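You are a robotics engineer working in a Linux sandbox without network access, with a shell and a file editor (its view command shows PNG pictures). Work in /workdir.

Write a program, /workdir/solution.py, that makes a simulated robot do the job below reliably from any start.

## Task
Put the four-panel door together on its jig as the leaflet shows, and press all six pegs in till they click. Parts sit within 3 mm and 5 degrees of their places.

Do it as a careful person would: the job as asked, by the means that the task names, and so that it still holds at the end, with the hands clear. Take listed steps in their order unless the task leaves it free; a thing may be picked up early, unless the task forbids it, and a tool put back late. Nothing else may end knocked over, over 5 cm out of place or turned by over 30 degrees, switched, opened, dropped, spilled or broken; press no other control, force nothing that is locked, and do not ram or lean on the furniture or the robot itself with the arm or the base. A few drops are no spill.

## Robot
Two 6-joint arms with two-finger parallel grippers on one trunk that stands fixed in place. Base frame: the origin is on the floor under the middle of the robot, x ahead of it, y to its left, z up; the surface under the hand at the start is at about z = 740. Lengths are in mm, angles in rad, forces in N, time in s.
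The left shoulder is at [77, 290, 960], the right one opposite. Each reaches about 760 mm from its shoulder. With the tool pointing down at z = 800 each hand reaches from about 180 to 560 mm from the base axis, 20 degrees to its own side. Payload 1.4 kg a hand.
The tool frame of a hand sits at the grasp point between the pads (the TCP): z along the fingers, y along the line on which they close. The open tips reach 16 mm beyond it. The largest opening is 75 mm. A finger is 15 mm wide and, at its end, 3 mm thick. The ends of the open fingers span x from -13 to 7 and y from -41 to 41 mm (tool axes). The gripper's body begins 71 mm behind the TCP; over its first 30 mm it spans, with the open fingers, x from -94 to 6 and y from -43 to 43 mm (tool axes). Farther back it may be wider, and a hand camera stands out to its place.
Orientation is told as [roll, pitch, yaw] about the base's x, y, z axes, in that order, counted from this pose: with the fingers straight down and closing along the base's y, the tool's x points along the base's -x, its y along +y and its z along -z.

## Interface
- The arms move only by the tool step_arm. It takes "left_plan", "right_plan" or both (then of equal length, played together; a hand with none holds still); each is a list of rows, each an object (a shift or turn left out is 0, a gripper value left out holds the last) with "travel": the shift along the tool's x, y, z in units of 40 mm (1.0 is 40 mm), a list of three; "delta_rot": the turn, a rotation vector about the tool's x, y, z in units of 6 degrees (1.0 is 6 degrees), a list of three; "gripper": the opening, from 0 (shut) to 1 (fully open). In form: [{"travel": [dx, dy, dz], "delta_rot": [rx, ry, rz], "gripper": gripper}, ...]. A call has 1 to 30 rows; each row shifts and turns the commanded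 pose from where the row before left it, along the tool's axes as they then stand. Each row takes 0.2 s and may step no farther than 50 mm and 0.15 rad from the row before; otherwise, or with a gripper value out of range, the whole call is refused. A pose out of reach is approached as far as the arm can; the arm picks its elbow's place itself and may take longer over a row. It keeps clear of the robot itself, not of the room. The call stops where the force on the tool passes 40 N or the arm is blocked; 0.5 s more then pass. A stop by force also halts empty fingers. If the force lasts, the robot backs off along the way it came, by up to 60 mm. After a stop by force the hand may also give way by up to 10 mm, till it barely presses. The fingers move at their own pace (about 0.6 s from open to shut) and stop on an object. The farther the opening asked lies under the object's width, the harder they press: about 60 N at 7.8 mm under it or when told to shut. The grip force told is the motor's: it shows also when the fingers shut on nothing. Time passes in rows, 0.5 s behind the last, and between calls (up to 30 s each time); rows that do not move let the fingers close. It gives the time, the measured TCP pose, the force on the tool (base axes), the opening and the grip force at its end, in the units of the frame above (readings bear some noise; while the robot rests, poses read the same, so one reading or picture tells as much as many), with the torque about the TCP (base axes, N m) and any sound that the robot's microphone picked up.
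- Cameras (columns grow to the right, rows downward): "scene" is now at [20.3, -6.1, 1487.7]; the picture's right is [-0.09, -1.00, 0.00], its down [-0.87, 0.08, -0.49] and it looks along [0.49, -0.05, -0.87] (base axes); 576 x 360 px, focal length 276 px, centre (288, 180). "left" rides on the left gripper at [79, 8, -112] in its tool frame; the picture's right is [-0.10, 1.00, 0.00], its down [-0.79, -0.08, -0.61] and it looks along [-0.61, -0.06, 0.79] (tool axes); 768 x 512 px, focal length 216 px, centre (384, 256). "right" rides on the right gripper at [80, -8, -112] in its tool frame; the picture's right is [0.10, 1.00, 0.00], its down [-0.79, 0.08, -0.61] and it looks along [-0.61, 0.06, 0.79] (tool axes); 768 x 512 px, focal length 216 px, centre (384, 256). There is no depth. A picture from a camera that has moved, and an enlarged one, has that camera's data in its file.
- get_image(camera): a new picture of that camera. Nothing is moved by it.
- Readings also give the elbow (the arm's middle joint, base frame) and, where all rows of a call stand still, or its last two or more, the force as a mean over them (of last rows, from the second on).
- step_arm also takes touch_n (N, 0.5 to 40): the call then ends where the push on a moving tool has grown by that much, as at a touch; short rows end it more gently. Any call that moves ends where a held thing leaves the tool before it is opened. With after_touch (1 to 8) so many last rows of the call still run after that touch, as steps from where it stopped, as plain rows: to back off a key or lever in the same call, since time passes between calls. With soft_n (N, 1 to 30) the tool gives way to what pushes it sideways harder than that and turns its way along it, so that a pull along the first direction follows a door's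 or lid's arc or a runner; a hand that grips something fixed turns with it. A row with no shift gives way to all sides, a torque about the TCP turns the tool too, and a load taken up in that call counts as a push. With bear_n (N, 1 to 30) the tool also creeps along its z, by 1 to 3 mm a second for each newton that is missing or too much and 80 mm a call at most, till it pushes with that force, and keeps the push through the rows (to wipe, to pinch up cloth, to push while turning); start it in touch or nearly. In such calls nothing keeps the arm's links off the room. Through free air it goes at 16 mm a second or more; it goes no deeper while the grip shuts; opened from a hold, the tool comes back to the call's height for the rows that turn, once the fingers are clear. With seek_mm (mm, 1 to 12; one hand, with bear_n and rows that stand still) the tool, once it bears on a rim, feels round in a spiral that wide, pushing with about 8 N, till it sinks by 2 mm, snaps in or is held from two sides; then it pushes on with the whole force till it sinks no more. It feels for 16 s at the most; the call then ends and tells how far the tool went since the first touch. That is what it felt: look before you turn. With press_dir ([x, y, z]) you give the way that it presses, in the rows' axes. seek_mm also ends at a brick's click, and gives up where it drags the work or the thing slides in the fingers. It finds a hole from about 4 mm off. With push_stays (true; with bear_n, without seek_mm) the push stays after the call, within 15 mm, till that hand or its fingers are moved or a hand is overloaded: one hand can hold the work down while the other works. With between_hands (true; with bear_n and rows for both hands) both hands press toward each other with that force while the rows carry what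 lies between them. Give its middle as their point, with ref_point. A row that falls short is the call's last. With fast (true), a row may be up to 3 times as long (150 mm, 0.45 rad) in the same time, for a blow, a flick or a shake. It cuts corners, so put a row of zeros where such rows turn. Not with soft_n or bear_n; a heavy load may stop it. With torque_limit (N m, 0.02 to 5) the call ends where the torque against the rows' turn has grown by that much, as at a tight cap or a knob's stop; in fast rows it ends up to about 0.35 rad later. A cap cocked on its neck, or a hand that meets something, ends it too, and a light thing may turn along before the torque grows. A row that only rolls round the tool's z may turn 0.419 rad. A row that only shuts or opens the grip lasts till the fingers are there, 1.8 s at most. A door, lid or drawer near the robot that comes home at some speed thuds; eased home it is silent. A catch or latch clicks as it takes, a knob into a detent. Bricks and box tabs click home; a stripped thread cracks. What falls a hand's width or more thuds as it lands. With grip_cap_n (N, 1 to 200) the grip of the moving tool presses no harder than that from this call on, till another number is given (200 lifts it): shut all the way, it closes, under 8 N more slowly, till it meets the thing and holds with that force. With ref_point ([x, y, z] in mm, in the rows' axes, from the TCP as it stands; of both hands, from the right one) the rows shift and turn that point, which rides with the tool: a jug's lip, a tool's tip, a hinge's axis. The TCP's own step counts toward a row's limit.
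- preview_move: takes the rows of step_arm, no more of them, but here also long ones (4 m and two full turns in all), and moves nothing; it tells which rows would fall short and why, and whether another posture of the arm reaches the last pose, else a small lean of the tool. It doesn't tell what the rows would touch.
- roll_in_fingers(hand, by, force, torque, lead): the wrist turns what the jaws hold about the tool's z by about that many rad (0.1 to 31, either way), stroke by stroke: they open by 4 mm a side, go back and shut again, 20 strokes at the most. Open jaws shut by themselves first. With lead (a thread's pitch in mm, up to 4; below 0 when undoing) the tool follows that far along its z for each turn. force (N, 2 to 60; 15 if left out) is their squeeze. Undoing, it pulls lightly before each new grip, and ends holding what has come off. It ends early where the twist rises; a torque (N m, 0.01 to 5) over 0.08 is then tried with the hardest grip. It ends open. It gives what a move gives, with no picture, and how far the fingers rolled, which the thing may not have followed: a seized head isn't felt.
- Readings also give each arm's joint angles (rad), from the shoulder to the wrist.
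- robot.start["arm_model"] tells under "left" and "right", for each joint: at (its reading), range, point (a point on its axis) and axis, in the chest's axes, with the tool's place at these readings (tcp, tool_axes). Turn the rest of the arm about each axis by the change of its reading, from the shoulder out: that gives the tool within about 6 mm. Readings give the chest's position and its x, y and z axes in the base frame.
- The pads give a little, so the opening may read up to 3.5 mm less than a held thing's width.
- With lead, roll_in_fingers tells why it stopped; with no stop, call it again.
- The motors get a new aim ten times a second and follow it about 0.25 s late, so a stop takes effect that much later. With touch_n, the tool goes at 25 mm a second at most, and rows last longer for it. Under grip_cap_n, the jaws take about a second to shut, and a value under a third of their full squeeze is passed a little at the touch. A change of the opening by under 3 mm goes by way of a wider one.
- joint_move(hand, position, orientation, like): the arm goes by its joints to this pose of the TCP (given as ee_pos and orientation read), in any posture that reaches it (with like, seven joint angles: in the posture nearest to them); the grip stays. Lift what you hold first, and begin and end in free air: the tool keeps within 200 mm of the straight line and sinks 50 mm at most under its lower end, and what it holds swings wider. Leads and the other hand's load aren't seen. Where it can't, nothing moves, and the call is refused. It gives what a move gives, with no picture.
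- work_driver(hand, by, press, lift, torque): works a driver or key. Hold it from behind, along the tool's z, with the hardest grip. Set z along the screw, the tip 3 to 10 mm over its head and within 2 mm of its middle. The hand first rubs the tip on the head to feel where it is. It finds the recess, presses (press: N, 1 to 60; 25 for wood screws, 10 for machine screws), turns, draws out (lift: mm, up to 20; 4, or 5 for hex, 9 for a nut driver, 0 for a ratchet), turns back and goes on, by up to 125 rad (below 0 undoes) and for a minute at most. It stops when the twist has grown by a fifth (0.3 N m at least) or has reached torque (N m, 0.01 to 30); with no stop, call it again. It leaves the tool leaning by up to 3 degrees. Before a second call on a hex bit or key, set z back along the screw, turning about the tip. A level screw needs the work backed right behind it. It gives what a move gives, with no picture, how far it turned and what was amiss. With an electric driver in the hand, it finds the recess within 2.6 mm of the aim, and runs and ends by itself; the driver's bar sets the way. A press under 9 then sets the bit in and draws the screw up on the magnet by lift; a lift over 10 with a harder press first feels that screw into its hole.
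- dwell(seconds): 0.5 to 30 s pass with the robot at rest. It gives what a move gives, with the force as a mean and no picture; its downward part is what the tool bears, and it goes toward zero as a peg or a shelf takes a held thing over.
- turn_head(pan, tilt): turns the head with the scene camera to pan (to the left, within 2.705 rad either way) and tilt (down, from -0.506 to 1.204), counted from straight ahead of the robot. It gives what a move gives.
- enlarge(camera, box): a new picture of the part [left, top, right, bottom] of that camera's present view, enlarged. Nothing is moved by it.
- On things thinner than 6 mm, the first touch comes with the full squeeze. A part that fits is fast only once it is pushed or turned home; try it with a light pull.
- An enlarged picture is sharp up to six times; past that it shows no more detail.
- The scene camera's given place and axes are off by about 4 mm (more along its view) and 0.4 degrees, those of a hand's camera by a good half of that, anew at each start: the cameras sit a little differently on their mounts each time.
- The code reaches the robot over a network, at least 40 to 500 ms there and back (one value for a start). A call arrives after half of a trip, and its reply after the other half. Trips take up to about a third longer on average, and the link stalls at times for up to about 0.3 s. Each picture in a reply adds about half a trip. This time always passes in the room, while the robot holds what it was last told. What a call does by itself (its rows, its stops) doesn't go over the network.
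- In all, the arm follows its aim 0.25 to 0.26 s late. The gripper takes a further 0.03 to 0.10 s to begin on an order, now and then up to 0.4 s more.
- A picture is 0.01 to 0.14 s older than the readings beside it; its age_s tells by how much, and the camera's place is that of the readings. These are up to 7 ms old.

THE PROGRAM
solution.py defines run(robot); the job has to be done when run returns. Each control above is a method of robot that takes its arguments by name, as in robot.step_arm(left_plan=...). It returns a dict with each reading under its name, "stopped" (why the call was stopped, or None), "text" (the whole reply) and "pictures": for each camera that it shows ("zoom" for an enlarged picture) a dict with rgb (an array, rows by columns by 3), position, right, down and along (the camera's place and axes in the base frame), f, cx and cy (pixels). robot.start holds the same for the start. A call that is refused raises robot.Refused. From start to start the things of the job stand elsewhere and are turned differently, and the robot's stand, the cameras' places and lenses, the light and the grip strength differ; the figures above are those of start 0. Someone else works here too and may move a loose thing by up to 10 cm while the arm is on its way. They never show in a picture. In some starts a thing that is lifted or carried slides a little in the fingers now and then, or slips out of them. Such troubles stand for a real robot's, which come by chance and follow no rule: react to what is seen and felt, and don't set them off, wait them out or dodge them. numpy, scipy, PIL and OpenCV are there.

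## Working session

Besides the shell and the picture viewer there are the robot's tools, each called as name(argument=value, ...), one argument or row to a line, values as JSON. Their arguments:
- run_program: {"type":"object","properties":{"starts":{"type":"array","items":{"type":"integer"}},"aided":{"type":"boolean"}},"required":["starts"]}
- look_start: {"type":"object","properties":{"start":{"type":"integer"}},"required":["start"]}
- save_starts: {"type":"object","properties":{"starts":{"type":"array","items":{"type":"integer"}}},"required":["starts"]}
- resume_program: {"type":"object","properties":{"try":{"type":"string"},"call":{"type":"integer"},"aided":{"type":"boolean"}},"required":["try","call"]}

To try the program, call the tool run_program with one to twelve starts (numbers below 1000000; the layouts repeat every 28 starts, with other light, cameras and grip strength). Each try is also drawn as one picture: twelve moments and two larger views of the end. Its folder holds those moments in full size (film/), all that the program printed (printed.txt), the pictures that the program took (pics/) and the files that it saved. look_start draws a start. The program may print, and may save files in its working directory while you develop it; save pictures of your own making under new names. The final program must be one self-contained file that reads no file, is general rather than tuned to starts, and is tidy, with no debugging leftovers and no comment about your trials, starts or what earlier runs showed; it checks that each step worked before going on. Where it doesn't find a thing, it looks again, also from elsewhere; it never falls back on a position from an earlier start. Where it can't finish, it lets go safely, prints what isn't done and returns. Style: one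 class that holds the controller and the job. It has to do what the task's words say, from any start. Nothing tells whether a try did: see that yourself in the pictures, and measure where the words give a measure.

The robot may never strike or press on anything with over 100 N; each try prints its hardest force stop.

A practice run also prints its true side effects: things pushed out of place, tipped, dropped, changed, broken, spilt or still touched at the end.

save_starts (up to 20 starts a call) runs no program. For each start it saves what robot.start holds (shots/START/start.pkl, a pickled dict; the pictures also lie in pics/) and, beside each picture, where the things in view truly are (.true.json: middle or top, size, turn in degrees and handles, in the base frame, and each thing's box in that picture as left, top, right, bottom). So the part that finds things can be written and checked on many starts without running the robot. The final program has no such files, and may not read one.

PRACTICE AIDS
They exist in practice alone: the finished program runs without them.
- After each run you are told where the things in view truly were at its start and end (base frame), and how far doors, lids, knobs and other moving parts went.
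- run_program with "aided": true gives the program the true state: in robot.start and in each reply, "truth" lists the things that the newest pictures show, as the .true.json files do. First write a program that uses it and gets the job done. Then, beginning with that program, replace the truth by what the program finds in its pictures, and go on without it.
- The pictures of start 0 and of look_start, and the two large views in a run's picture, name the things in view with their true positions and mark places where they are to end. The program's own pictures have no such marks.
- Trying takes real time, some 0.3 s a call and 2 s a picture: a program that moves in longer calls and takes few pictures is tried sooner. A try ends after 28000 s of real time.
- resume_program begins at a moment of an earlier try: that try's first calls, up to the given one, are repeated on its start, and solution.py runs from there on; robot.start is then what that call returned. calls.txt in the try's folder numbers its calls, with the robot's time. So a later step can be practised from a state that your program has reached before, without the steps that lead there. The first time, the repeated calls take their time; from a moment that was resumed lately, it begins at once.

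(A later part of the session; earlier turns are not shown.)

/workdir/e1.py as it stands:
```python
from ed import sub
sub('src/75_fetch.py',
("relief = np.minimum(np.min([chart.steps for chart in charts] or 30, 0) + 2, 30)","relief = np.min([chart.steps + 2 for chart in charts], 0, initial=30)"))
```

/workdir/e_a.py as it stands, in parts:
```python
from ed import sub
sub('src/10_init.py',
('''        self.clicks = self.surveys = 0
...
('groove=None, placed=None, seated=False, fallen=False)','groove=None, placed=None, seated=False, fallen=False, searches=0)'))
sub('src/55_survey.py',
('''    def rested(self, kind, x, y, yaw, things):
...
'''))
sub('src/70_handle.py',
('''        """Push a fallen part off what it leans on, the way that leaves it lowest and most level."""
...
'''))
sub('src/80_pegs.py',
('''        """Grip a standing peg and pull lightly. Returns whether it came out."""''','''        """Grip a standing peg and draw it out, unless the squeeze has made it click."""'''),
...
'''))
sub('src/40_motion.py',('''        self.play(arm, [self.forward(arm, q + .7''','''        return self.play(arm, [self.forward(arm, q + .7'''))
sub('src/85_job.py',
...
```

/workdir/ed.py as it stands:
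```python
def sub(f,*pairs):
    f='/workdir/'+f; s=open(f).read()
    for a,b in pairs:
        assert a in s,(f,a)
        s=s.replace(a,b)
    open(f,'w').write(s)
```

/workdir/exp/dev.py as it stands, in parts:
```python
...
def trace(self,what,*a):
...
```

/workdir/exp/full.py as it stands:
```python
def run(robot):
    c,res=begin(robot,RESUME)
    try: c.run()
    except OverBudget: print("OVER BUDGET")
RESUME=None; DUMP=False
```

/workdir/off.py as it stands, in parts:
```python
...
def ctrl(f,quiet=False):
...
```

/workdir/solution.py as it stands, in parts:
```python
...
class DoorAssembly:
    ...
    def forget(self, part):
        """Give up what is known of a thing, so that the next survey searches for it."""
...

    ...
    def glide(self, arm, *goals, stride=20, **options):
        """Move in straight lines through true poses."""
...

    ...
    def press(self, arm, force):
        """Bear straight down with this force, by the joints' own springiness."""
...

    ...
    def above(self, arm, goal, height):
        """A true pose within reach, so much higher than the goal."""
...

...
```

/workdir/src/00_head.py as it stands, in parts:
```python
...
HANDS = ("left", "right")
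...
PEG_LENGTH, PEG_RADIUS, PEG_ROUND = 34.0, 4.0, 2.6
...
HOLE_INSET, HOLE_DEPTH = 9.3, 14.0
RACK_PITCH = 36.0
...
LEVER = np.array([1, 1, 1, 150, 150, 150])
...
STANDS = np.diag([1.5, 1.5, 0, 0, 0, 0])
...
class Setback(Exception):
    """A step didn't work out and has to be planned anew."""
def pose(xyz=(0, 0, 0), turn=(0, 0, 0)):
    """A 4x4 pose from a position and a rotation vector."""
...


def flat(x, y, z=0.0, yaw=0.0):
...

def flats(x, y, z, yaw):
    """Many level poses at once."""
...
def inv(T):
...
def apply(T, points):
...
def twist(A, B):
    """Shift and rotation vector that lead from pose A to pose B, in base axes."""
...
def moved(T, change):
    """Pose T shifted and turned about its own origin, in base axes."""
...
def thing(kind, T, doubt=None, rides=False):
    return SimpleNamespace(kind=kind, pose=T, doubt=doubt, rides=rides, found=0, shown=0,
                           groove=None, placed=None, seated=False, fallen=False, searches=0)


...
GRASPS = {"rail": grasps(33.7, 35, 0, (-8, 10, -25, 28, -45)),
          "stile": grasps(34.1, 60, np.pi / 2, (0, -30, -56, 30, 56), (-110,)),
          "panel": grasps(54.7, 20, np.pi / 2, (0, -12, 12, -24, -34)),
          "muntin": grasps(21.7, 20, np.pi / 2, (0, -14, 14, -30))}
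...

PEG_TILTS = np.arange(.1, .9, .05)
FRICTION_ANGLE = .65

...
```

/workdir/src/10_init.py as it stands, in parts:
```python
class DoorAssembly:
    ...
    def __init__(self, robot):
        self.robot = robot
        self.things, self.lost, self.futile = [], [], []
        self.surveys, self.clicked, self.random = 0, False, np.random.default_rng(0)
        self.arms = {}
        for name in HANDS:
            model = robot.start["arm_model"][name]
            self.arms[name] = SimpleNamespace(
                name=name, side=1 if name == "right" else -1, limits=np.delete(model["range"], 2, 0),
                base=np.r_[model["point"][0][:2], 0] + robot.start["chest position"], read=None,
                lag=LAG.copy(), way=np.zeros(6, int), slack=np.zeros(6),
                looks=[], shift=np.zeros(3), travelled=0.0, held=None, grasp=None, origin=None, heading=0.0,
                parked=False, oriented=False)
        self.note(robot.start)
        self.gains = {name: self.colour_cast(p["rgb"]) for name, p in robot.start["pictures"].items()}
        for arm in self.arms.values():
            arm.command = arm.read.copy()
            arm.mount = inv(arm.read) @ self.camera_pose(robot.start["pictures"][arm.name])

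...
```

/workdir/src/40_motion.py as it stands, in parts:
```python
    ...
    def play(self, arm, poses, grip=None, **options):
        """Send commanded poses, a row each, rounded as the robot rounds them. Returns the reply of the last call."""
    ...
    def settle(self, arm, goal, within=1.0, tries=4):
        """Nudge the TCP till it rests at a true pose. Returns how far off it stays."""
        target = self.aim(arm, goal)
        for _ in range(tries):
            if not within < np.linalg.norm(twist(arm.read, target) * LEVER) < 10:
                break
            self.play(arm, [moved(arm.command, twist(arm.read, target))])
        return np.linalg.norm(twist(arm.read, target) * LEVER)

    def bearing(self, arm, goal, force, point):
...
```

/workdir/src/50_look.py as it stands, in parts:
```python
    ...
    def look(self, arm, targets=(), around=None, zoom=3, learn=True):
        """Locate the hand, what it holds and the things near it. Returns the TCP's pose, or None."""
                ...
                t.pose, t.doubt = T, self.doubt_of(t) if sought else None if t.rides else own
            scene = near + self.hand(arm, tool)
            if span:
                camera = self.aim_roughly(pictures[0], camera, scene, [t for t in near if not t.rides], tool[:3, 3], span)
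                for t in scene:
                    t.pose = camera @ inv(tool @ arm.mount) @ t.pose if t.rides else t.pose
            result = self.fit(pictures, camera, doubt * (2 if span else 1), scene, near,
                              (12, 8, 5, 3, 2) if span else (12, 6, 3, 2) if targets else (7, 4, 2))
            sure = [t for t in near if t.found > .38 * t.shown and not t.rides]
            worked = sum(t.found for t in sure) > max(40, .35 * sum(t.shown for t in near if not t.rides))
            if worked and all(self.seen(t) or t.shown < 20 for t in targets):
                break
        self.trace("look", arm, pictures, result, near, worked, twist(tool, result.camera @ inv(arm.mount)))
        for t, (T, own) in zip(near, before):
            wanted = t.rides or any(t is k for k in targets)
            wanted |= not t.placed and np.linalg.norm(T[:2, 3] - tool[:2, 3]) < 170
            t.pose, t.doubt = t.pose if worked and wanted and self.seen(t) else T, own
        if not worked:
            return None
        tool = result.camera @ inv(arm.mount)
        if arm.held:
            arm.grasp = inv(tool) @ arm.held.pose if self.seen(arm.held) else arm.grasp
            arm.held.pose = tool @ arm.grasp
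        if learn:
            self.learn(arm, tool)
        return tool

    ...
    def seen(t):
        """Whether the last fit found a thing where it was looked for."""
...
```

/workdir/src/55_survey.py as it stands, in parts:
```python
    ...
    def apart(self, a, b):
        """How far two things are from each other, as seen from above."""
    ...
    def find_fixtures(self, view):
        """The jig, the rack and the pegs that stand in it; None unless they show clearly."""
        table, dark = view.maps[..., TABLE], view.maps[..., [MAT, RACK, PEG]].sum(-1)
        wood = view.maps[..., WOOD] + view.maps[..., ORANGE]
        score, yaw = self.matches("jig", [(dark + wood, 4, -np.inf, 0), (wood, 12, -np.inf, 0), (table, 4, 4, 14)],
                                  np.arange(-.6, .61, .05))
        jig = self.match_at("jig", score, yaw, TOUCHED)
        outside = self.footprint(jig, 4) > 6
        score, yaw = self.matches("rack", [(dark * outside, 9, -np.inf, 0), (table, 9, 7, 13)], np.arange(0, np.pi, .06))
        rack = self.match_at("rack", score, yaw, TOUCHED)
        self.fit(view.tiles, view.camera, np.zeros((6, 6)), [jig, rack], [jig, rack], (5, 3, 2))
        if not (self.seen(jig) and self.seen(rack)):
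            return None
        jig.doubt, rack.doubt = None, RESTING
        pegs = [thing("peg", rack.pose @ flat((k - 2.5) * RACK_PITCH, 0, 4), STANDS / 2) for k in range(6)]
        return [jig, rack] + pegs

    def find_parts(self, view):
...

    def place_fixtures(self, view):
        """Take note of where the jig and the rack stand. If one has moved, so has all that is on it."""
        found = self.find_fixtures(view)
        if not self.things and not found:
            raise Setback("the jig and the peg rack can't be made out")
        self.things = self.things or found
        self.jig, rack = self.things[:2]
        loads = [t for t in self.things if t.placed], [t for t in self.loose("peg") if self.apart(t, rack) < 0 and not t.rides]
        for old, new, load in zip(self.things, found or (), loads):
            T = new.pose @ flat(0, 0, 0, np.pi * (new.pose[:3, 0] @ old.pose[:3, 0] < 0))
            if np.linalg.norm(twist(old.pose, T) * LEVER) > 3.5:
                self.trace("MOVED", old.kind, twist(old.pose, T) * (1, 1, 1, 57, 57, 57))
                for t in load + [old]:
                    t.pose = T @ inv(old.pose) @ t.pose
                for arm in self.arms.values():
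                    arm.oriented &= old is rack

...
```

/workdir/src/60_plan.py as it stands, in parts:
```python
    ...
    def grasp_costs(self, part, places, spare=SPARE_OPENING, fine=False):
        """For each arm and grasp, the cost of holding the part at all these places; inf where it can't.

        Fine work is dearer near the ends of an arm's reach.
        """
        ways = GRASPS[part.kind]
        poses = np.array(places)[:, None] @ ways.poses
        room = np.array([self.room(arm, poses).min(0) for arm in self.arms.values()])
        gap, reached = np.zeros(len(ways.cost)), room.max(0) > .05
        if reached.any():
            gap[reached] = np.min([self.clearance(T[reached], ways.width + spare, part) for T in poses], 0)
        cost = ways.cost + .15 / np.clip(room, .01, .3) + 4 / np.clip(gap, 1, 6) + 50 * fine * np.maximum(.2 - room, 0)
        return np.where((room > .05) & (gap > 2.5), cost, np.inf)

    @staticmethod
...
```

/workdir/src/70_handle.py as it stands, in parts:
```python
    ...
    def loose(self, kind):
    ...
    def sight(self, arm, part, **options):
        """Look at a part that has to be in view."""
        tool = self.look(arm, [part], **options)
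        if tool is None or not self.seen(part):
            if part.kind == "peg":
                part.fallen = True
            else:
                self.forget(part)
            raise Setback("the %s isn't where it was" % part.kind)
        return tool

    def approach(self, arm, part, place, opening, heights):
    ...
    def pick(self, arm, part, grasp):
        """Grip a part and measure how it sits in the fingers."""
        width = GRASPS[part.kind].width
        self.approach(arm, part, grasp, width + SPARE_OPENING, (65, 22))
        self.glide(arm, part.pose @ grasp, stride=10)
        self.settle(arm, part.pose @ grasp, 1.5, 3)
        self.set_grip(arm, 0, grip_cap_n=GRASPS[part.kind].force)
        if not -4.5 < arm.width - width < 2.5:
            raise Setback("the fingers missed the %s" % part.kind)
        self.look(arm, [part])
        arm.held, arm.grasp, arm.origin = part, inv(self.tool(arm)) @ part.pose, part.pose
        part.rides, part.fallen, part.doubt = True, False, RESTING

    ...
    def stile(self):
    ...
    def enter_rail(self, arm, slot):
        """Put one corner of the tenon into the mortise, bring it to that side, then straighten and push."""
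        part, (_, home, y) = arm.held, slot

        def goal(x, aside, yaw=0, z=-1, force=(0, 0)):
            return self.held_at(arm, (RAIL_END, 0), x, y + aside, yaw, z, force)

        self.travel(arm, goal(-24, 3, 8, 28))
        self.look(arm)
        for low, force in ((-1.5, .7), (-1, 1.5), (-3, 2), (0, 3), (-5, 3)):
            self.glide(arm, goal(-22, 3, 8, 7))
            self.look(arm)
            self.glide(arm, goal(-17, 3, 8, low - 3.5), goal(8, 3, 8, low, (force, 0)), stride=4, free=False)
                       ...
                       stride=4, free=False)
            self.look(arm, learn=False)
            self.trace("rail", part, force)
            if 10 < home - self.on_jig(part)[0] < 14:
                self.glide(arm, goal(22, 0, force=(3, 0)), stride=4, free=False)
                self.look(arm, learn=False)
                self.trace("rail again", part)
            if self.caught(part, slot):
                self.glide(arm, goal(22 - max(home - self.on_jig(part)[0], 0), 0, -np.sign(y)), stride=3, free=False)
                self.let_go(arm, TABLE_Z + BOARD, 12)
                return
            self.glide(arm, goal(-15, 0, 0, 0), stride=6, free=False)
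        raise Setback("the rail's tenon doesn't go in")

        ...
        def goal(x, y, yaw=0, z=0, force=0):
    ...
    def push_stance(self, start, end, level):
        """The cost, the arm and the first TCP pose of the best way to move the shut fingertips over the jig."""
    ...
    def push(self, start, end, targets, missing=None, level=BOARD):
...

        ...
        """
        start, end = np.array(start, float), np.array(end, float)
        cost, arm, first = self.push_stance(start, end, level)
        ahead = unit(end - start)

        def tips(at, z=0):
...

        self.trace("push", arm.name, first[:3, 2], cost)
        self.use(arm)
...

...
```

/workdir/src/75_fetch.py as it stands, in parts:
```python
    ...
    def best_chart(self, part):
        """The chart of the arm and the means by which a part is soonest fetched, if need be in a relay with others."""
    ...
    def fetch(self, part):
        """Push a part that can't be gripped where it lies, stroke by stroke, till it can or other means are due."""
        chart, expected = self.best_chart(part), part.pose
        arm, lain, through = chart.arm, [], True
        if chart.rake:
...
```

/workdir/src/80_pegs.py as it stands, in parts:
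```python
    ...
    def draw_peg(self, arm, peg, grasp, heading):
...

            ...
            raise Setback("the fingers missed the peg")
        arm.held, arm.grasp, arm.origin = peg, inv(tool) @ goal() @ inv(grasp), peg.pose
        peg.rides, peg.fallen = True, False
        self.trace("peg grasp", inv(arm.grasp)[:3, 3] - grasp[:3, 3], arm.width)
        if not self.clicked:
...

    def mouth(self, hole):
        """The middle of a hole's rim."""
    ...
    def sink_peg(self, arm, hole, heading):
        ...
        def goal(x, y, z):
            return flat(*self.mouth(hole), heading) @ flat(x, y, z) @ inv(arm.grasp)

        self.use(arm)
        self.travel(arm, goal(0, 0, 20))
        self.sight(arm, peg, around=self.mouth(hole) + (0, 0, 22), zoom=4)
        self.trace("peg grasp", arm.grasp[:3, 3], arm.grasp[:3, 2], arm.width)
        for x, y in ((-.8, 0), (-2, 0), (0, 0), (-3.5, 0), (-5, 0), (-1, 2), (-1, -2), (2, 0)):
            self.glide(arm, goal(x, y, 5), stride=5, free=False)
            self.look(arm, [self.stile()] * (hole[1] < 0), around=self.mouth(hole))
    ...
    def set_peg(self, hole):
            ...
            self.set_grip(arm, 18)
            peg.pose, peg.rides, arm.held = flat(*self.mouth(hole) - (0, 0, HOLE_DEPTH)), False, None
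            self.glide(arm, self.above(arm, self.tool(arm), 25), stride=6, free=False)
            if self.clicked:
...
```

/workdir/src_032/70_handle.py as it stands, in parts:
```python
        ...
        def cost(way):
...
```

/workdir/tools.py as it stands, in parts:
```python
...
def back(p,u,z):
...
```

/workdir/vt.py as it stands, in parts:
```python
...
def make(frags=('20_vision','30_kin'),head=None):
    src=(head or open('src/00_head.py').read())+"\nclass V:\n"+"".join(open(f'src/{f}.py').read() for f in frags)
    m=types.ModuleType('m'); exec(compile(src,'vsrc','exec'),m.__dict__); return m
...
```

```bash
cd /workdir && cp -r src src_044 && cat > e45.py <<'E'
from ed import sub
sub('src/00_head.py',
 ('''                           groove=None, placed=None, seated=False, fallen=False, searches=0)''',
  '''                           surveyed=T, groove=None, placed=None, seated=False, fallen=False, searches=0)'''),
 ('''PEG_TILTS = np.arange(.1, .9, .05)
''','''SOCKETS = flats((np.arange(6) - 2.5) * RACK_PITCH, 0, 4, 0)
PEG_TILTS = np.arange(.1, .9, .05)
'''))
sub('src/10_init.py',
 ('self.things, self.lost, self.futile = [], [], []','self.things, self.lost, self.futile, self.botched = [], [], [], []'))
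sub('src/50_look.py',
 ('''            sure = [t for t in near if t.found > .38 * t.shown and not t.rides]
            worked = sum(t.found for t in sure) > max(40, .35 * sum(t.shown for t in near if not t.rides))
''','''            still = [t for t in near if not t.rides]
            sure = sum(t.found for t in still if t.found > .38 * t.shown)
            worked = sure > max(40, .35 * sum(t.found if t.kind == "peg" else t.shown for t in still))
'''),
 ('''        if not worked:
            return None
        tool = result''','''        if not worked:
            return None
        for peg in self.racked():
            socket = min(self.rack.pose @ SOCKETS, key=lambda T: np.linalg.norm(T[:3, 3] - peg.pose[:3, 3]))
            if not self.seen(peg) and np.linalg.norm(socket[:3, 3] - peg.pose[:3, 3]) > 3:
                peg.pose = socket
        tool = result'''))
sub('src/55_survey.py',
 ('''        pegs = [thing("peg", rack.pose @ flat((k - 2.5) * RACK_PITCH, 0, 4), STANDS / 2) for k in range(6)]
        return [jig, rack] + pegs
''','''        return [jig, rack] + [thing("peg", T, STANDS / 2) for T in rack.pose @ SOCKETS]
'''),
 ('''        self.jig, rack = self.things[:2]
        loads = [t for t in self.things if t.placed], [t for t in self.loose("peg") if self.apart(t, rack) < 0 and not t.rides]
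        for old, new, load in zip(self.things, found or (), loads):
''','''        self.jig, self.rack = self.things[:2]
        for old, new, load in zip(self.things, found or (), ([t for t in self.things if t.placed], self.racked())):
'''),
 ('''            if np.linalg.norm(twist(old.pose, T) * LEVER) > 3.5:
                self.trace("MOVED", old.kind, twist(old.pose, T) * (1, 1, 1, 57, 57, 57))
''','''            if np.linalg.norm(twist(old.surveyed, T) * LEVER) > 3.5:
                self.trace("MOVED", old.kind, twist(old.surveyed, T) * (1, 1, 1, 57, 57, 57), twist(old.pose, T)[:2])
                old.surveyed = T
'''),
 ('arm.oriented &= old is rack','arm.oriented &= old is self.rack'),
 ('''    def place_fixtures(self, view):''','''    def racked(self):
        """The pegs that stand in the rack."""
        return [t for t in self.loose("peg") if not t.rides and self.apart(t, self.rack) < 0]

    def place_fixtures(self, view):'''))
sub('src/60_plan.py',
 ('''        Fine work is dearer near the ends of an arm's reach.
''','''        Fine work is dearer near the ends of an arm's reach, and so is a grasp much like one that was botched.
'''),
 ('''        return np.where((room > .05) & (gap > 2.5), cost, np.inf)
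''','''        misses = np.zeros(cost.shape)
        for name, T in self.botched:
            misses[HANDS.index(name)] += (abs(poses - T) * (50, 50, 50, 1)).max((2, 3)).min(0) < 12
        return np.where((room > .05) & (gap > 2.5) & (misses < 2), cost + 3 * misses, np.inf)
'''))
sub('src/70_handle.py',
 ('''        """Look at a part that has to be in view."""
        tool = self.look(arm, [part], **options)
        if tool is None or not self.seen(part):
            if part.kind == "peg":
                part.fallen = True
            else:
                self.forget(part)
            raise Setback("the %s isn't where it was" % part.kind)
        return tool
''','''        """Look at a part that has to be in view; if it doesn't show, once more from higher up."""
        for rise in (0, 15):
            if rise:
                self.glide(arm, self.above(arm, self.tool(arm), rise))
            tool = self.look(arm, [part], **options)
            if tool is not None and self.seen(part):
                return tool
        if part.kind == "peg":
            part.fallen = True
        else:
            self.forget(part)
        raise Setback("the %s isn't where it was" % part.kind)
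'''),
 ('''        width = GRASPS[part.kind].width
        self.approach''','''        width = GRASPS[part.kind].width
        self.botched.append((arm.name, part.pose @ grasp))
        self.approach'''),
 ('''        self.look(arm, [part])
        arm.held, arm.grasp, arm.origin = part,''','''        self.botched.pop()
        self.look(arm, [part])
        arm.held, arm.grasp, arm.origin = part,'''),
 ('''        cost, arm, first = self.push_stance(start, end, level)
        ahead''','''        _, arm, first = self.push_stance(start, end, level)
        ahead'''),
 ('self.trace("push", arm.name, first[:3, 2], cost)','self.trace("push", arm.name, first[:3, 2])'))
sub('src/75_fetch.py',
 ('''        chart, expected = self.best_chart(part), part.pose
''','''        self.botched.clear()
        chart, expected = self.best_chart(part), part.pose
'''))
sub('src/80_pegs.py',
 ('''        arm.held, arm.grasp, arm.origin = peg, inv(tool) @ goal() @ inv(grasp), peg.pose
''','''        arm.held, arm.grasp, arm.origin = peg, inv(tool) @ goal() @ inv(grasp), peg.pose
        arm.grasp[1, 3] -= apply(arm.grasp, (0, 0, PEG_LENGTH - 4))[1]
'''),
 ('''            return flat(*self.mouth(hole), heading) @ flat(x, y, z) @ inv(arm.grasp)

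''','''            return flat(*self.mouth(hole), heading) @ flat(x, y, z) @ inv(arm.grasp)

        def depth():
            self.look(arm, learn=False)
            self.trace("peg at", peg.pose[:3, 3] - self.mouth(hole), arm.force, self.stile())
            return self.mouth(hole)[2] - peg.pose[2, 3]

'''),
 ('''            self.look(arm, learn=False)
            self.trace("peg at", x, y, peg.pose[:3, 3] - self.mouth(hole), arm.force, self.stile())
            if peg.pose[2, 3] < self.mouth(hole)[2] - 3.5:
                break
        else:
            raise Setback("the peg doesn't find its hole")
        for force in (8, 12, 16, 20, 24):
            if self.clicked or self.press(arm, force)["stopped"]:
                break
            self.trace("pressed", force, arm.force)
''','''            if depth() > 5:
                for force in (8, 12, 16, 20, 24):
                    if self.clicked or self.press(arm, force)["stopped"]:
                        break
                    self.trace("pressed", force, arm.force)
                if self.clicked or depth() > 8:
                    return
        raise Setback("the peg doesn't find its hole")
'''),
 ('''            peg.pose, peg.rides, arm.held = flat(*self.mouth(hole) - (0, 0, HOLE_DEPTH)), False, None
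''','''            x, y, z = self.mouth(hole) - (0, 0, HOLE_DEPTH)
            peg.pose, peg.rides, arm.held = flat(x, y, z if self.clicked else max(z, peg.pose[2, 3])), False, None
'''))
E
python3 e45.py && echo EDITED
cat > build.py <<'E'
import sys,glob,ast
s="".join(open(f).read()+("\n\n" if '00_' in f else "") for f in sorted(glob.glob('src/[0-8]*.py')))
final=len(sys.argv)<2 or sys.argv[1].startswith('-o')
tail=open('src/90_run.py').read() if final else open('exp/dev.py').read()+open(sys.argv[1]).read()
s=s.rstrip('\n')+"\n\n\n"+tail
if final:
    drop=set()
    for n in ast.walk(ast.parse(s)):
        if isinstance(n,ast.Expr) and isinstance(n.value,ast.Call) and getattr(n.value.func,'attr','')=='trace':
            drop|=set(range(n.lineno,n.end_lineno+1))
    s="".join(l for k,l in enumerate(s.splitlines(True),1) if k not in drop)
    assert 'trace' not in s
compile(s,'solution.py','exec')
open(sys.argv[2] if final and len(sys.argv)>2 else 'solution.py','w').write(s)
E
python3 build.py -o final_preview.py && wc -l final_preview.py && (python3 -m pyflakes final_preview.py || true); grep -n -B12 -A25 "STOPPED" runs/044_start1010/log.txt | cut -c1-200 | head -120
```

```text
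EDITED
2059 final_preview.py
267-[394] look left ok [ 0.1  1.3 -0.3] [ 0.  -0.1  0.4] ji:152/178 ra:0/33 st:113/139 mu:22/23 pa:42/43 pa:44/45 pa:22/25 mu:12/12 ra:19/20
268-[394] creep [-129.5  131.1] 1.0675120071912523 st(-130.0 1.1 8.0 | 0.0 0.0 -0.2)
269-[396] look left ok [-0.1  1.4 -0.5] [0.1 0.  0.4] ji:152/179 ra:0/33 st:110/135 mu:23/23 pa:42/43 pa:44/45 pa:22/37 mu:13/13 ra:19/20
270-[396] creep [-129.5  130.3] 0.3388418732696481 st(-129.8 0.3 8.0 | 0.0 0.0 -0.2)
271-[399] look left ok [-0.7  0.  -0.3] [-0.1 -0.  -0.2] ji:293/295 ra:101/102 pe:43/47 pe:44/47 pe:44/45 pe:45/45 pe:44/45 pe:20/21 ra:32/33 ra:21/30 st:150/174 mu:16/16 pa:34/34 pa:16/19 mu:15/26 ra
272-[399] square st(-129.5 1.0 8.0 | 0.0 0.0 -0.8)
273-[399] checkpoint 12 t=837
274-[399] cpu 160 wall 1498
275-[399] ===== ('peg', 9.3, 112.0)
276-[399] peg route left [ 409.7 -194.1  744. ] [ 0.6  0.  -0.8] -0.9547603207700588 -0.3491870901269966
277-[401] look left ok [-1.2  0.8 -0.3] [ 0.2  0.  -0.4] ji:163/182 ra:119/121 pe:41/45 pe:44/45 pe:43/45 pe:44/45 pe:44/45 pe:42/44 ra:33/33 st:39/49 mu:17/17 pa:15/32 pa:17/19
278-[404] look left ok [-0.5 -1.1 -0.1] [-0.1 -0.1 -0.1] ji:173/178 ra:201/203 pe:88/90 pe:81/90 pe:81/90 pe:83/86 pe:69/71 pe:42/43 ra:33/34 st:58/76 mu:14/14 pa:19/27 pa:16/18
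279:[407] STOPPED stopped in row 1 (left hand): the force on the tool passed its limit at 40 N (the readings are from after the stop); the commanded pose is now the measured one
280-[408] look left ok [-0.7  1.  -0.8] [-0.1 -0.   0.1] ji:127/142 ra:116/118 pe:11/12 pe:39/43 pe:41/43 pe:43/43 pe:43/43 pe:43/43 ra:9/32 st:29/56 mu:10/11 pa:10/22 pa:16/19
281-[408] peg grasp [-0.4  0.3 -1.1] 6.5
282-[412] look left ok [ 2.  -0.   1.8] [ 0.3 -0.2  0.1] ji:478/542 pe*:60/66 ra:50/50 ra:0/29 st:8/13 mu:22/22 pa:20/20 pa:35/41 pa:12/17 mu:24/24 ra:32/32
283-[412] peg grasp [17.5 -0.1 30.6] [-0.6 -0.  -0.8] 7.7
284-[415] look left ok [ 0.2 -0.3 -0.1] [ 0.  -0.1 -0. ] ji:513/605 pe*:60/66 ra:70/70 ra:0/31 st:20/24 mu:20/21 pa:29/44 pa:26/27 pa:21/25 pa:77/82 mu:38/40 ra:26/28
285-[419] look left ok [-0.2 -0.1 -2.7] [0.2 0.2 0.1] ji:281/338 pe*:13/16 ra:47/47 ra:12/29 st:0/12 mu:19/21 pa:40/42 pa:15/15 pa:14/32 pa:43/45 mu:23/24 ra:21/21
286-[419] peg at -0.8 0 [ 4.4 -1.8 -9.7] [-0.8  1.2  2.4] st(-129.5 1.0 8.0 | 0.0 0.0 -0.8)
287-[420] pressed 8 [-0.9 -0.6  7.2]
288-[421] pressed 12 [-0.4 -0.2 12.9]
289:[422] STOPPED stopped in row 2 (left hand): the arm was blocked (hand on something outside); the commanded pose is now the measured one
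290-[425] NO CLICK
291-[425] peg route left [569.2 114.5 751.8] [ 0.4  0.  -0.9] -0.3491870901269966 -0.3491870901269966
292-[427] look left ok [0.8 0.7 0.2] [0.1 0.2 0.2] ji:286/321 pe:43/43 ra:49/52 ra:3/45 st:36/50 mu:24/25 pa:9/20 pa:23/26 pa:10/19 mu:28/29 ra:27/32
293-[430] look left ok [-0.2 -0.  -0.8] [-0.  -0.  -0.1] ji:436/508 pe:82/82 ra:77/84 ra:2/45 st:34/59 mu:23/24 pa:21/21 pa:25/29 pa:31/49 mu:46/48 ra:31/32
294-[433] look left ok [0.6 0.3 0.8] [-0. -0. -0.] ji:254/281 ra:51/53 ra:2/45 st:32/41 mu:21/22 pa:4/23 pa:30/46 pa:16/20 mu:25/26 ra:31/31
295-[433] peg grasp [-6.6 -0.3 -5.6] 6.5
296-[437] look left ok [-0.6  0.1 -0.1] [-0.1 -0.1  0.3] ji:390/478 pe*:28/28 ra:60/71 ra:5/45 st:52/82 mu:23/24 pa:20/20 pa:22/25 mu:26/38 ra:28/32
297-[437] peg grasp [ 3.   0.  32.6] [-0.4 -0.  -0.9] 6.5
298-[440] look left ok [ 0.4 -0.9  0. ] [ 0.   0.2 -0.3] ji:432/496 pe*:28/28 ra:77/87 ra:1/45 st:48/75 mu:22/23 pa:3/20 pa:25/29 pa:3/19 mu:46/47 ra:26/32
299-[444] look left ok [-0.1 -0.4  0. ] [ 0.1 -0.1 -0.1] ji:257/285 ra:51/53 ra:1/36 st:36/44 mu:21/22 pa:14/22 pa:26/30 pa:18/23 mu:25/26 ra:30/30
300-[444] peg at -0.8 0 [  0.2   0.4 -11.4] [1.3 0.4 0.3] st(-129.5 1.0 8.0 | 0.0 0.0 -0.8)
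301-[445] pressed 8 [ 2.1 -1.8  6.9]
302-[446] pressed 12 [ 1.7 -1.2 14.2]
303-[447] pressed 16 [ 1.1 -0.2 18.4]
304-[448] pressed 20 [ 2.  -1.7 21.9]
305-[449] pressed 24 [ 3.  -1.1 23.7]
306-[452] NO CLICK
307-[452] peg route left [569.2 114.5 751.8] [ 0.4  0.  -0.9] -0.3491870901269966 -0.3491870901269966
308-[454] look left ok [0.5 0.2 1. ] [0.  0.1 0. ] ji:298/328 pe:43/43 ra:48/49 ra:8/43 st:32/42 mu:22/23 pa:15/30 pa:22/25 pa:17/19 mu:28/30 ra:20/24
309-[457] look left ok [ 0.1 -0.2 -0.7] [ 0.1 -0.1 -0.1] ji:444/527 pe:82/82 ra:70/74 ra:0/44 st:13/23 mu:23/24 pa:20/20 pa:23/27 pa:9/21 mu:44/46 ra:31/31
310-[466] look left ok [-0.3 -0.  -0.5] [0.  0.  0.1] ji:258/300 ra:51/51 ra:0/30 mu:23/23 pa:3/20 pa:24/27 pa:24/25 mu:25/26 ra:31/31
311-[466] peg grasp [ 0.6 -0.  -2.1] 6.3
312-[470] look left ok [ 0.5 -0.2  0.8] [0.1 0.1 0.1] ji:439/492 pe*:56/56 ra:62/66 ra:5/45 st:23/31 mu:23/24 pa:20/20 pa:23/25 pa:23/40 mu:30/35 ra:27/32
313-[470] peg grasp [11.7 -0.1 33. ] [-0.4  0.  -0.9] 6.3
314-[473] look left ok [-0.1  0.2 -0.9] [-0.1  0.1 -0.1] ji:481/551 pe*:56/56 ra:74/83 ra:4/45 st:14/19 mu:22/23 pa:2/20 pa:24/28 pa:31/36 mu:43/45 ra:31/31
--
322-[481] peg route right [ 592.7 -192.6  744. ] [ 0.6  0.  -0.8] 0.1991536319385204 0.5352437265404844
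323-[484] look right ok [-0.5  0.2 -0.9] [0.  0.1 0. ] ji:307/375 ra:49/51 pe:40/49 pe:30/47 pe:44/45 ra:28/41 mu:24/24 pa:16/18 pa:16/16 mu:11/11 ra:19/19
324-[487] look right ok [-0.2 -0.3  0.5] [-0.1 -0.  -0.1] ji:365/488 ra:79/83 pe:32/32 pe:63/73 pe:78/92 pe:86/90 ra:25/49 mu:22/22 pa:33/37 pa:5/16 mu:10/10 ra:18/18
325-[491] look right ok [ 0.1 -0.3  0.1] [-0.1 -0.  -0. ] ji:275/367 ra:43/43 pe:41/50 pe:35/47 pe:38/44 pe:13/14 ra:15/42 mu:23/23 pa:41/44 pa:27/36 ra:18/18
326-[491] peg grasp [ 0.7  0.2 -1. ] 6.5
327-[495] look right ok [-0.1 -0.1 -1.8] [-0.   0.1  0.2] ji:496/527 ra:15/15 pe:78/78 pe*:63/66 ra:34/35 ra:3/12 st:23/30 mu:24/24 pa:62/80 pa:22/28 pa:12/22 mu:30/30 ra:53/53
328-[495] peg grasp [17.3 -0.1 31.2] [-0.6 -0.  -0.8] 6.5
329-[498] look right ok [0.1 0.4 1.2] [ 0.1 -0.3  0. ] ji:502/540 ra:15/15 pe:77/78 pe*:62/66 ra:47/48 ra:5/15 st:20/27 mu:31/32 pa:28/48 pa:17/18 pa:48/91 mu:44/44 ra:54/56
330-[502] look right ok [ 0.2  0.4 -1. ] [-0.  -0.2  0.1] ji:260/281 pe:39/39 pe*:10/10 ra:42/44 ra:9/18 st:30/37 mu:19/25 pa:40/56 pa:23/23 pa:17/20 pa:43/44 mu:22/22 ra:37/40
331-[502] peg at -0.8 0 [ -0.8  -0.8 -13.6] [-3.4 -0.8  2.4] st(-129.5 1.0 8.0 | 0.0 0.0 -0.8)
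332-[503] pressed 8 [-0.6  0.3  9.3]
333-[504] pressed 12 [ 0.1 -0.1 14.4]
334:[505] STOPPED stopped in row 2 (right hand): the arm was blocked; the commanded pose is now the measured one
335-[508] NO CLICK
336-[508] peg route right [570.3   2.5 751.8] [ 0.6  0.  -0.8] 0.5352437265404844 0.5352437265404844
337-[510] look right ok [ 0.6 -0.1 -0.1] [0.  0.  0.1] ji:310/318 ra:17/17 pe:40/41 pe:41/41 ra:33/35 st:25/32 mu:18/18 pa:14/24 pa:19/26 pa:5/16 mu:25/26 ra:32/33
338-[513] look right ok [-0.4  0.1  0. ] [-0.1  0.   0. ] ji:479/511 ra:18/18 pe:76/78 pe:78/82 ra:39/42 ra:6/16 st:22/31 mu:31/31 pa:76/105 pa:24/28 pa:52/95 mu:45/45 ra:56/59
339-[522] look right ok [-0.6 -0.1 -1.1] [-0.1 -0.  -0. ] ji:261/279 ra:12/12 pe:38/39 ra:34/34 ra:10/19 st:36/39 mu:22/26 pa:39/56 pa:24/29 pa:44/45 mu:23/23 ra:34/41
340-[522] peg grasp [-1.  -0.1 -1.2] 6.8
341-[523] SOUND heard: pop | stops so far: 3, the hardest at 40 N pop
342-[526] look right ok [0.8 0.4 1.6] [ 0.1 -0.1  0.1] ji:493/531 ra:19/19 pe:78/78 pe*:58/64 ra:33/36 ra:5/15 st:23/29 mu:25/26 pa:58/78 pa:17/25 pa:52/80 mu:32/33 ra:54/55
343-[526] peg grasp [15.4 -0.  32.2] [-0.6  0.  -0.8] 6.9
344-[529] look right ok [ 0.3 -1.  -1. ] [-0.1 -0.  -0.1] ji:490/539 ra:19/19 pe:77/78 pe*:61/64 ra:39/40 ra:3/20 st:31/33 mu:37/39 pa:74/106 pa:17/28 pa:27/34 mu:44/44 ra:56/59
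345-[532] look right ok [ 0.  -0.   0.8] [ 0.  -0.3  0. ] ji:264/282 ra:12/12 pe:38/39 ra:42/42 ra:10/19 st:32/40 mu:18/25 pa:40/56 pa:25/26 pa:18/20 pa:42/44 mu:22/22 ra:35/41
346-[532] peg at -0.8 0 [ -0.8  -0.3 -12.6] [-1.  -0.5  2.5] st(-129.5 1.0 8.0 | 0.0 0.0 -0.8)
347-[533] SOUND heard: snap | stops so far: 3, the hardest at 40 N snap
348-[533] pressed 8 [0.7 0.6 8.8]
349-[536] checkpoint 14 t=1024
350-[536] cpu 183 wall 1889
351-[536] ===== ('peg', 9.3, -112.0)
352-[536] peg route right [ 555.7 -192.2  744. ] [ 0.4  0.  -0.9] 0.21439182214530367 0.356782607089696
353-[538] look right ok [-0.5  0.2 -0.4] [ 0.1  0.  -0.1] ji:332/397 ra:59/60 pe:32/49 pe:42/47 pe:44/47 pe:41/41 ra:55/72 st:24/44 mu:26/26 pa:17/19 pa:15/38 pa:6/11 pa:17/20 mu:29/44 ra:34/35
354-[541] look right ok [-0.2 -0.6 -0.1] [ 0.  -0.1  0. ] ji:412/545 ra:94/94 pe:27/31 pe:48/61 pe:85/94 pe:81/90 pe:36/39 ra:44/93 st:19/46 mu:25/25 pa:16/18 pa:31/53 pa:1/10 pa:15/19 mu:25/43 ra:28/
355-[546] look right ok [ 0.3 -0.1  0. ] [-0.1  0.1 -0.2] ji:276/358 ra:45/45 pe:34/45 pe:35/48 pe:43/47 pe:11/11 pe:36/39 ra:27/66 st:15/39 mu:24/25 pa:41/43 pa:28/53 pa:30/44 mu:22/42 ra:25/25
356-[546] peg grasp [-0.1 -0.2 -1.4] 6.6
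357-[550] look right ok [0.7 0.3 1. ] [ 0.1 -0.3  0.1] ji:430/486 ra:43/43 pe:40/40 pe:40/50 pe*:59/60 pe:40/41 ra:34/36 ra:58/63 st:19/19 mu:31/32 pa:15/15 pa:32/60 pa:22/27 pa:17/20 mu:23/23 ra:47/5
358-[550] peg grasp [11.2 -0.1 34.1] [-0.4 -0.  -0.9] 6.6
359-[553] look right ok [-0.4 -0.2 -0.4] [-0.1  0.1 -0. ] ji:444/514 ra:55/55 pe:39/39 pe:38/49 pe*:55/60 pe:77/82 ra:34/36 ra:21/78 st:14/18 mu:46/51 pa:25/49 pa:49/93 pa:24/27 pa:18/21 mu:22/22 ra:3
python3.13: No module named pyflakes
```

```bash
cd /workdir && cat > e46.py <<'E'
from ed import sub
sub('src/40_motion.py',
 ('''        """Nudge the TCP till it rests at a true pose. Returns how far off it stays."""
''','''        """Nudge the TCP till it rests at a true pose, unless something seems to hold it back."""
'''),
 ('''            if not within < np.linalg.norm(twist(arm.read, target) * LEVER) < 10:
                break
            self.play(arm, [moved(arm.command, twist(arm.read, target))])
        return np.linalg.norm(twist(arm.read, target) * LEVER)
''','''            miss = twist(arm.read, target)
            if not within < np.linalg.norm(miss * LEVER) < (10 if np.linalg.norm(arm.force) > 5 else 20):
                break
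            self.play(arm, [moved(arm.command, miss)])
'''))
E
python3 e46.py && grep -n "settle(" src/*.py && python3 build.py exp/full.py && cat > t54.py <<'E'
from off import *
c=ctrl('runs/044_start1031/cp_07.pkl',True); c.rack=c.things[1]; c.botched=[]
for t in c.things: t.surveyed=t.pose
print(len(c.racked()))
part=c.loose('muntin')[0]
for _ in range(5):
    cost=c.grasp_costs(part,[part.pose]); s,k=np.unravel_index(cost.argmin(),cost.shape); print(cost.min(),s,k,np.isfinite(cost).sum())
    c.botched.append((HANDS[s],part.pose@GRASPS['muntin'].poses[k]))
part=c.loose('stile')[0]
for _ in range(5):
    cost=c.grasp_costs(part,[part.pose]); s,k=np.unravel_index(cost.argmin(),cost.shape); print(cost.min(),s,k,np.isfinite(cost).sum())
    c.botched.append((HANDS[s],part.pose@GRASPS['stile'].poses[k]))
t=time.time(); [c.racked() for _ in range(100)]; print((time.time()-t)/100)
print(c.rack.pose@SOCKETS[:, :, 3].T)
E
python3 t54.py
```

```text
src/40_motion.py:123:    def settle(self, arm, goal, within=1.0, tries=4):
src/70_handle.py:49:        self.settle(arm, part.pose @ grasp, 1.5, 3)
src/80_pegs.py:40:        self.settle(arm, goal(), 1.8, 6)
src/80_pegs.py:78:            self.settle(arm, goal(x, y, 4), 1, 2)
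6
5.003343428082874 0 103 1
8.003343428082875 0 103 1
inf 0 0 0
inf 0 0 0
inf 0 0 0
1.1666666666666665 0 7 54
1.5266666666666668 0 4 54
1.5293432761925474 0 10 52
2.1666666666666665 0 33 50
2.1666666666666665 0 85 50
0.00024352550506591796
[[ 411.7  447.7  483.7  519.7  555.7  591.7]
 [-192.9 -192.7 -192.5 -192.4 -192.2 -192. ]
 [ 744.   744.   744.   744.   744.   744. ]
 [   1.     1.     1.     1.     1.     1. ]]
```

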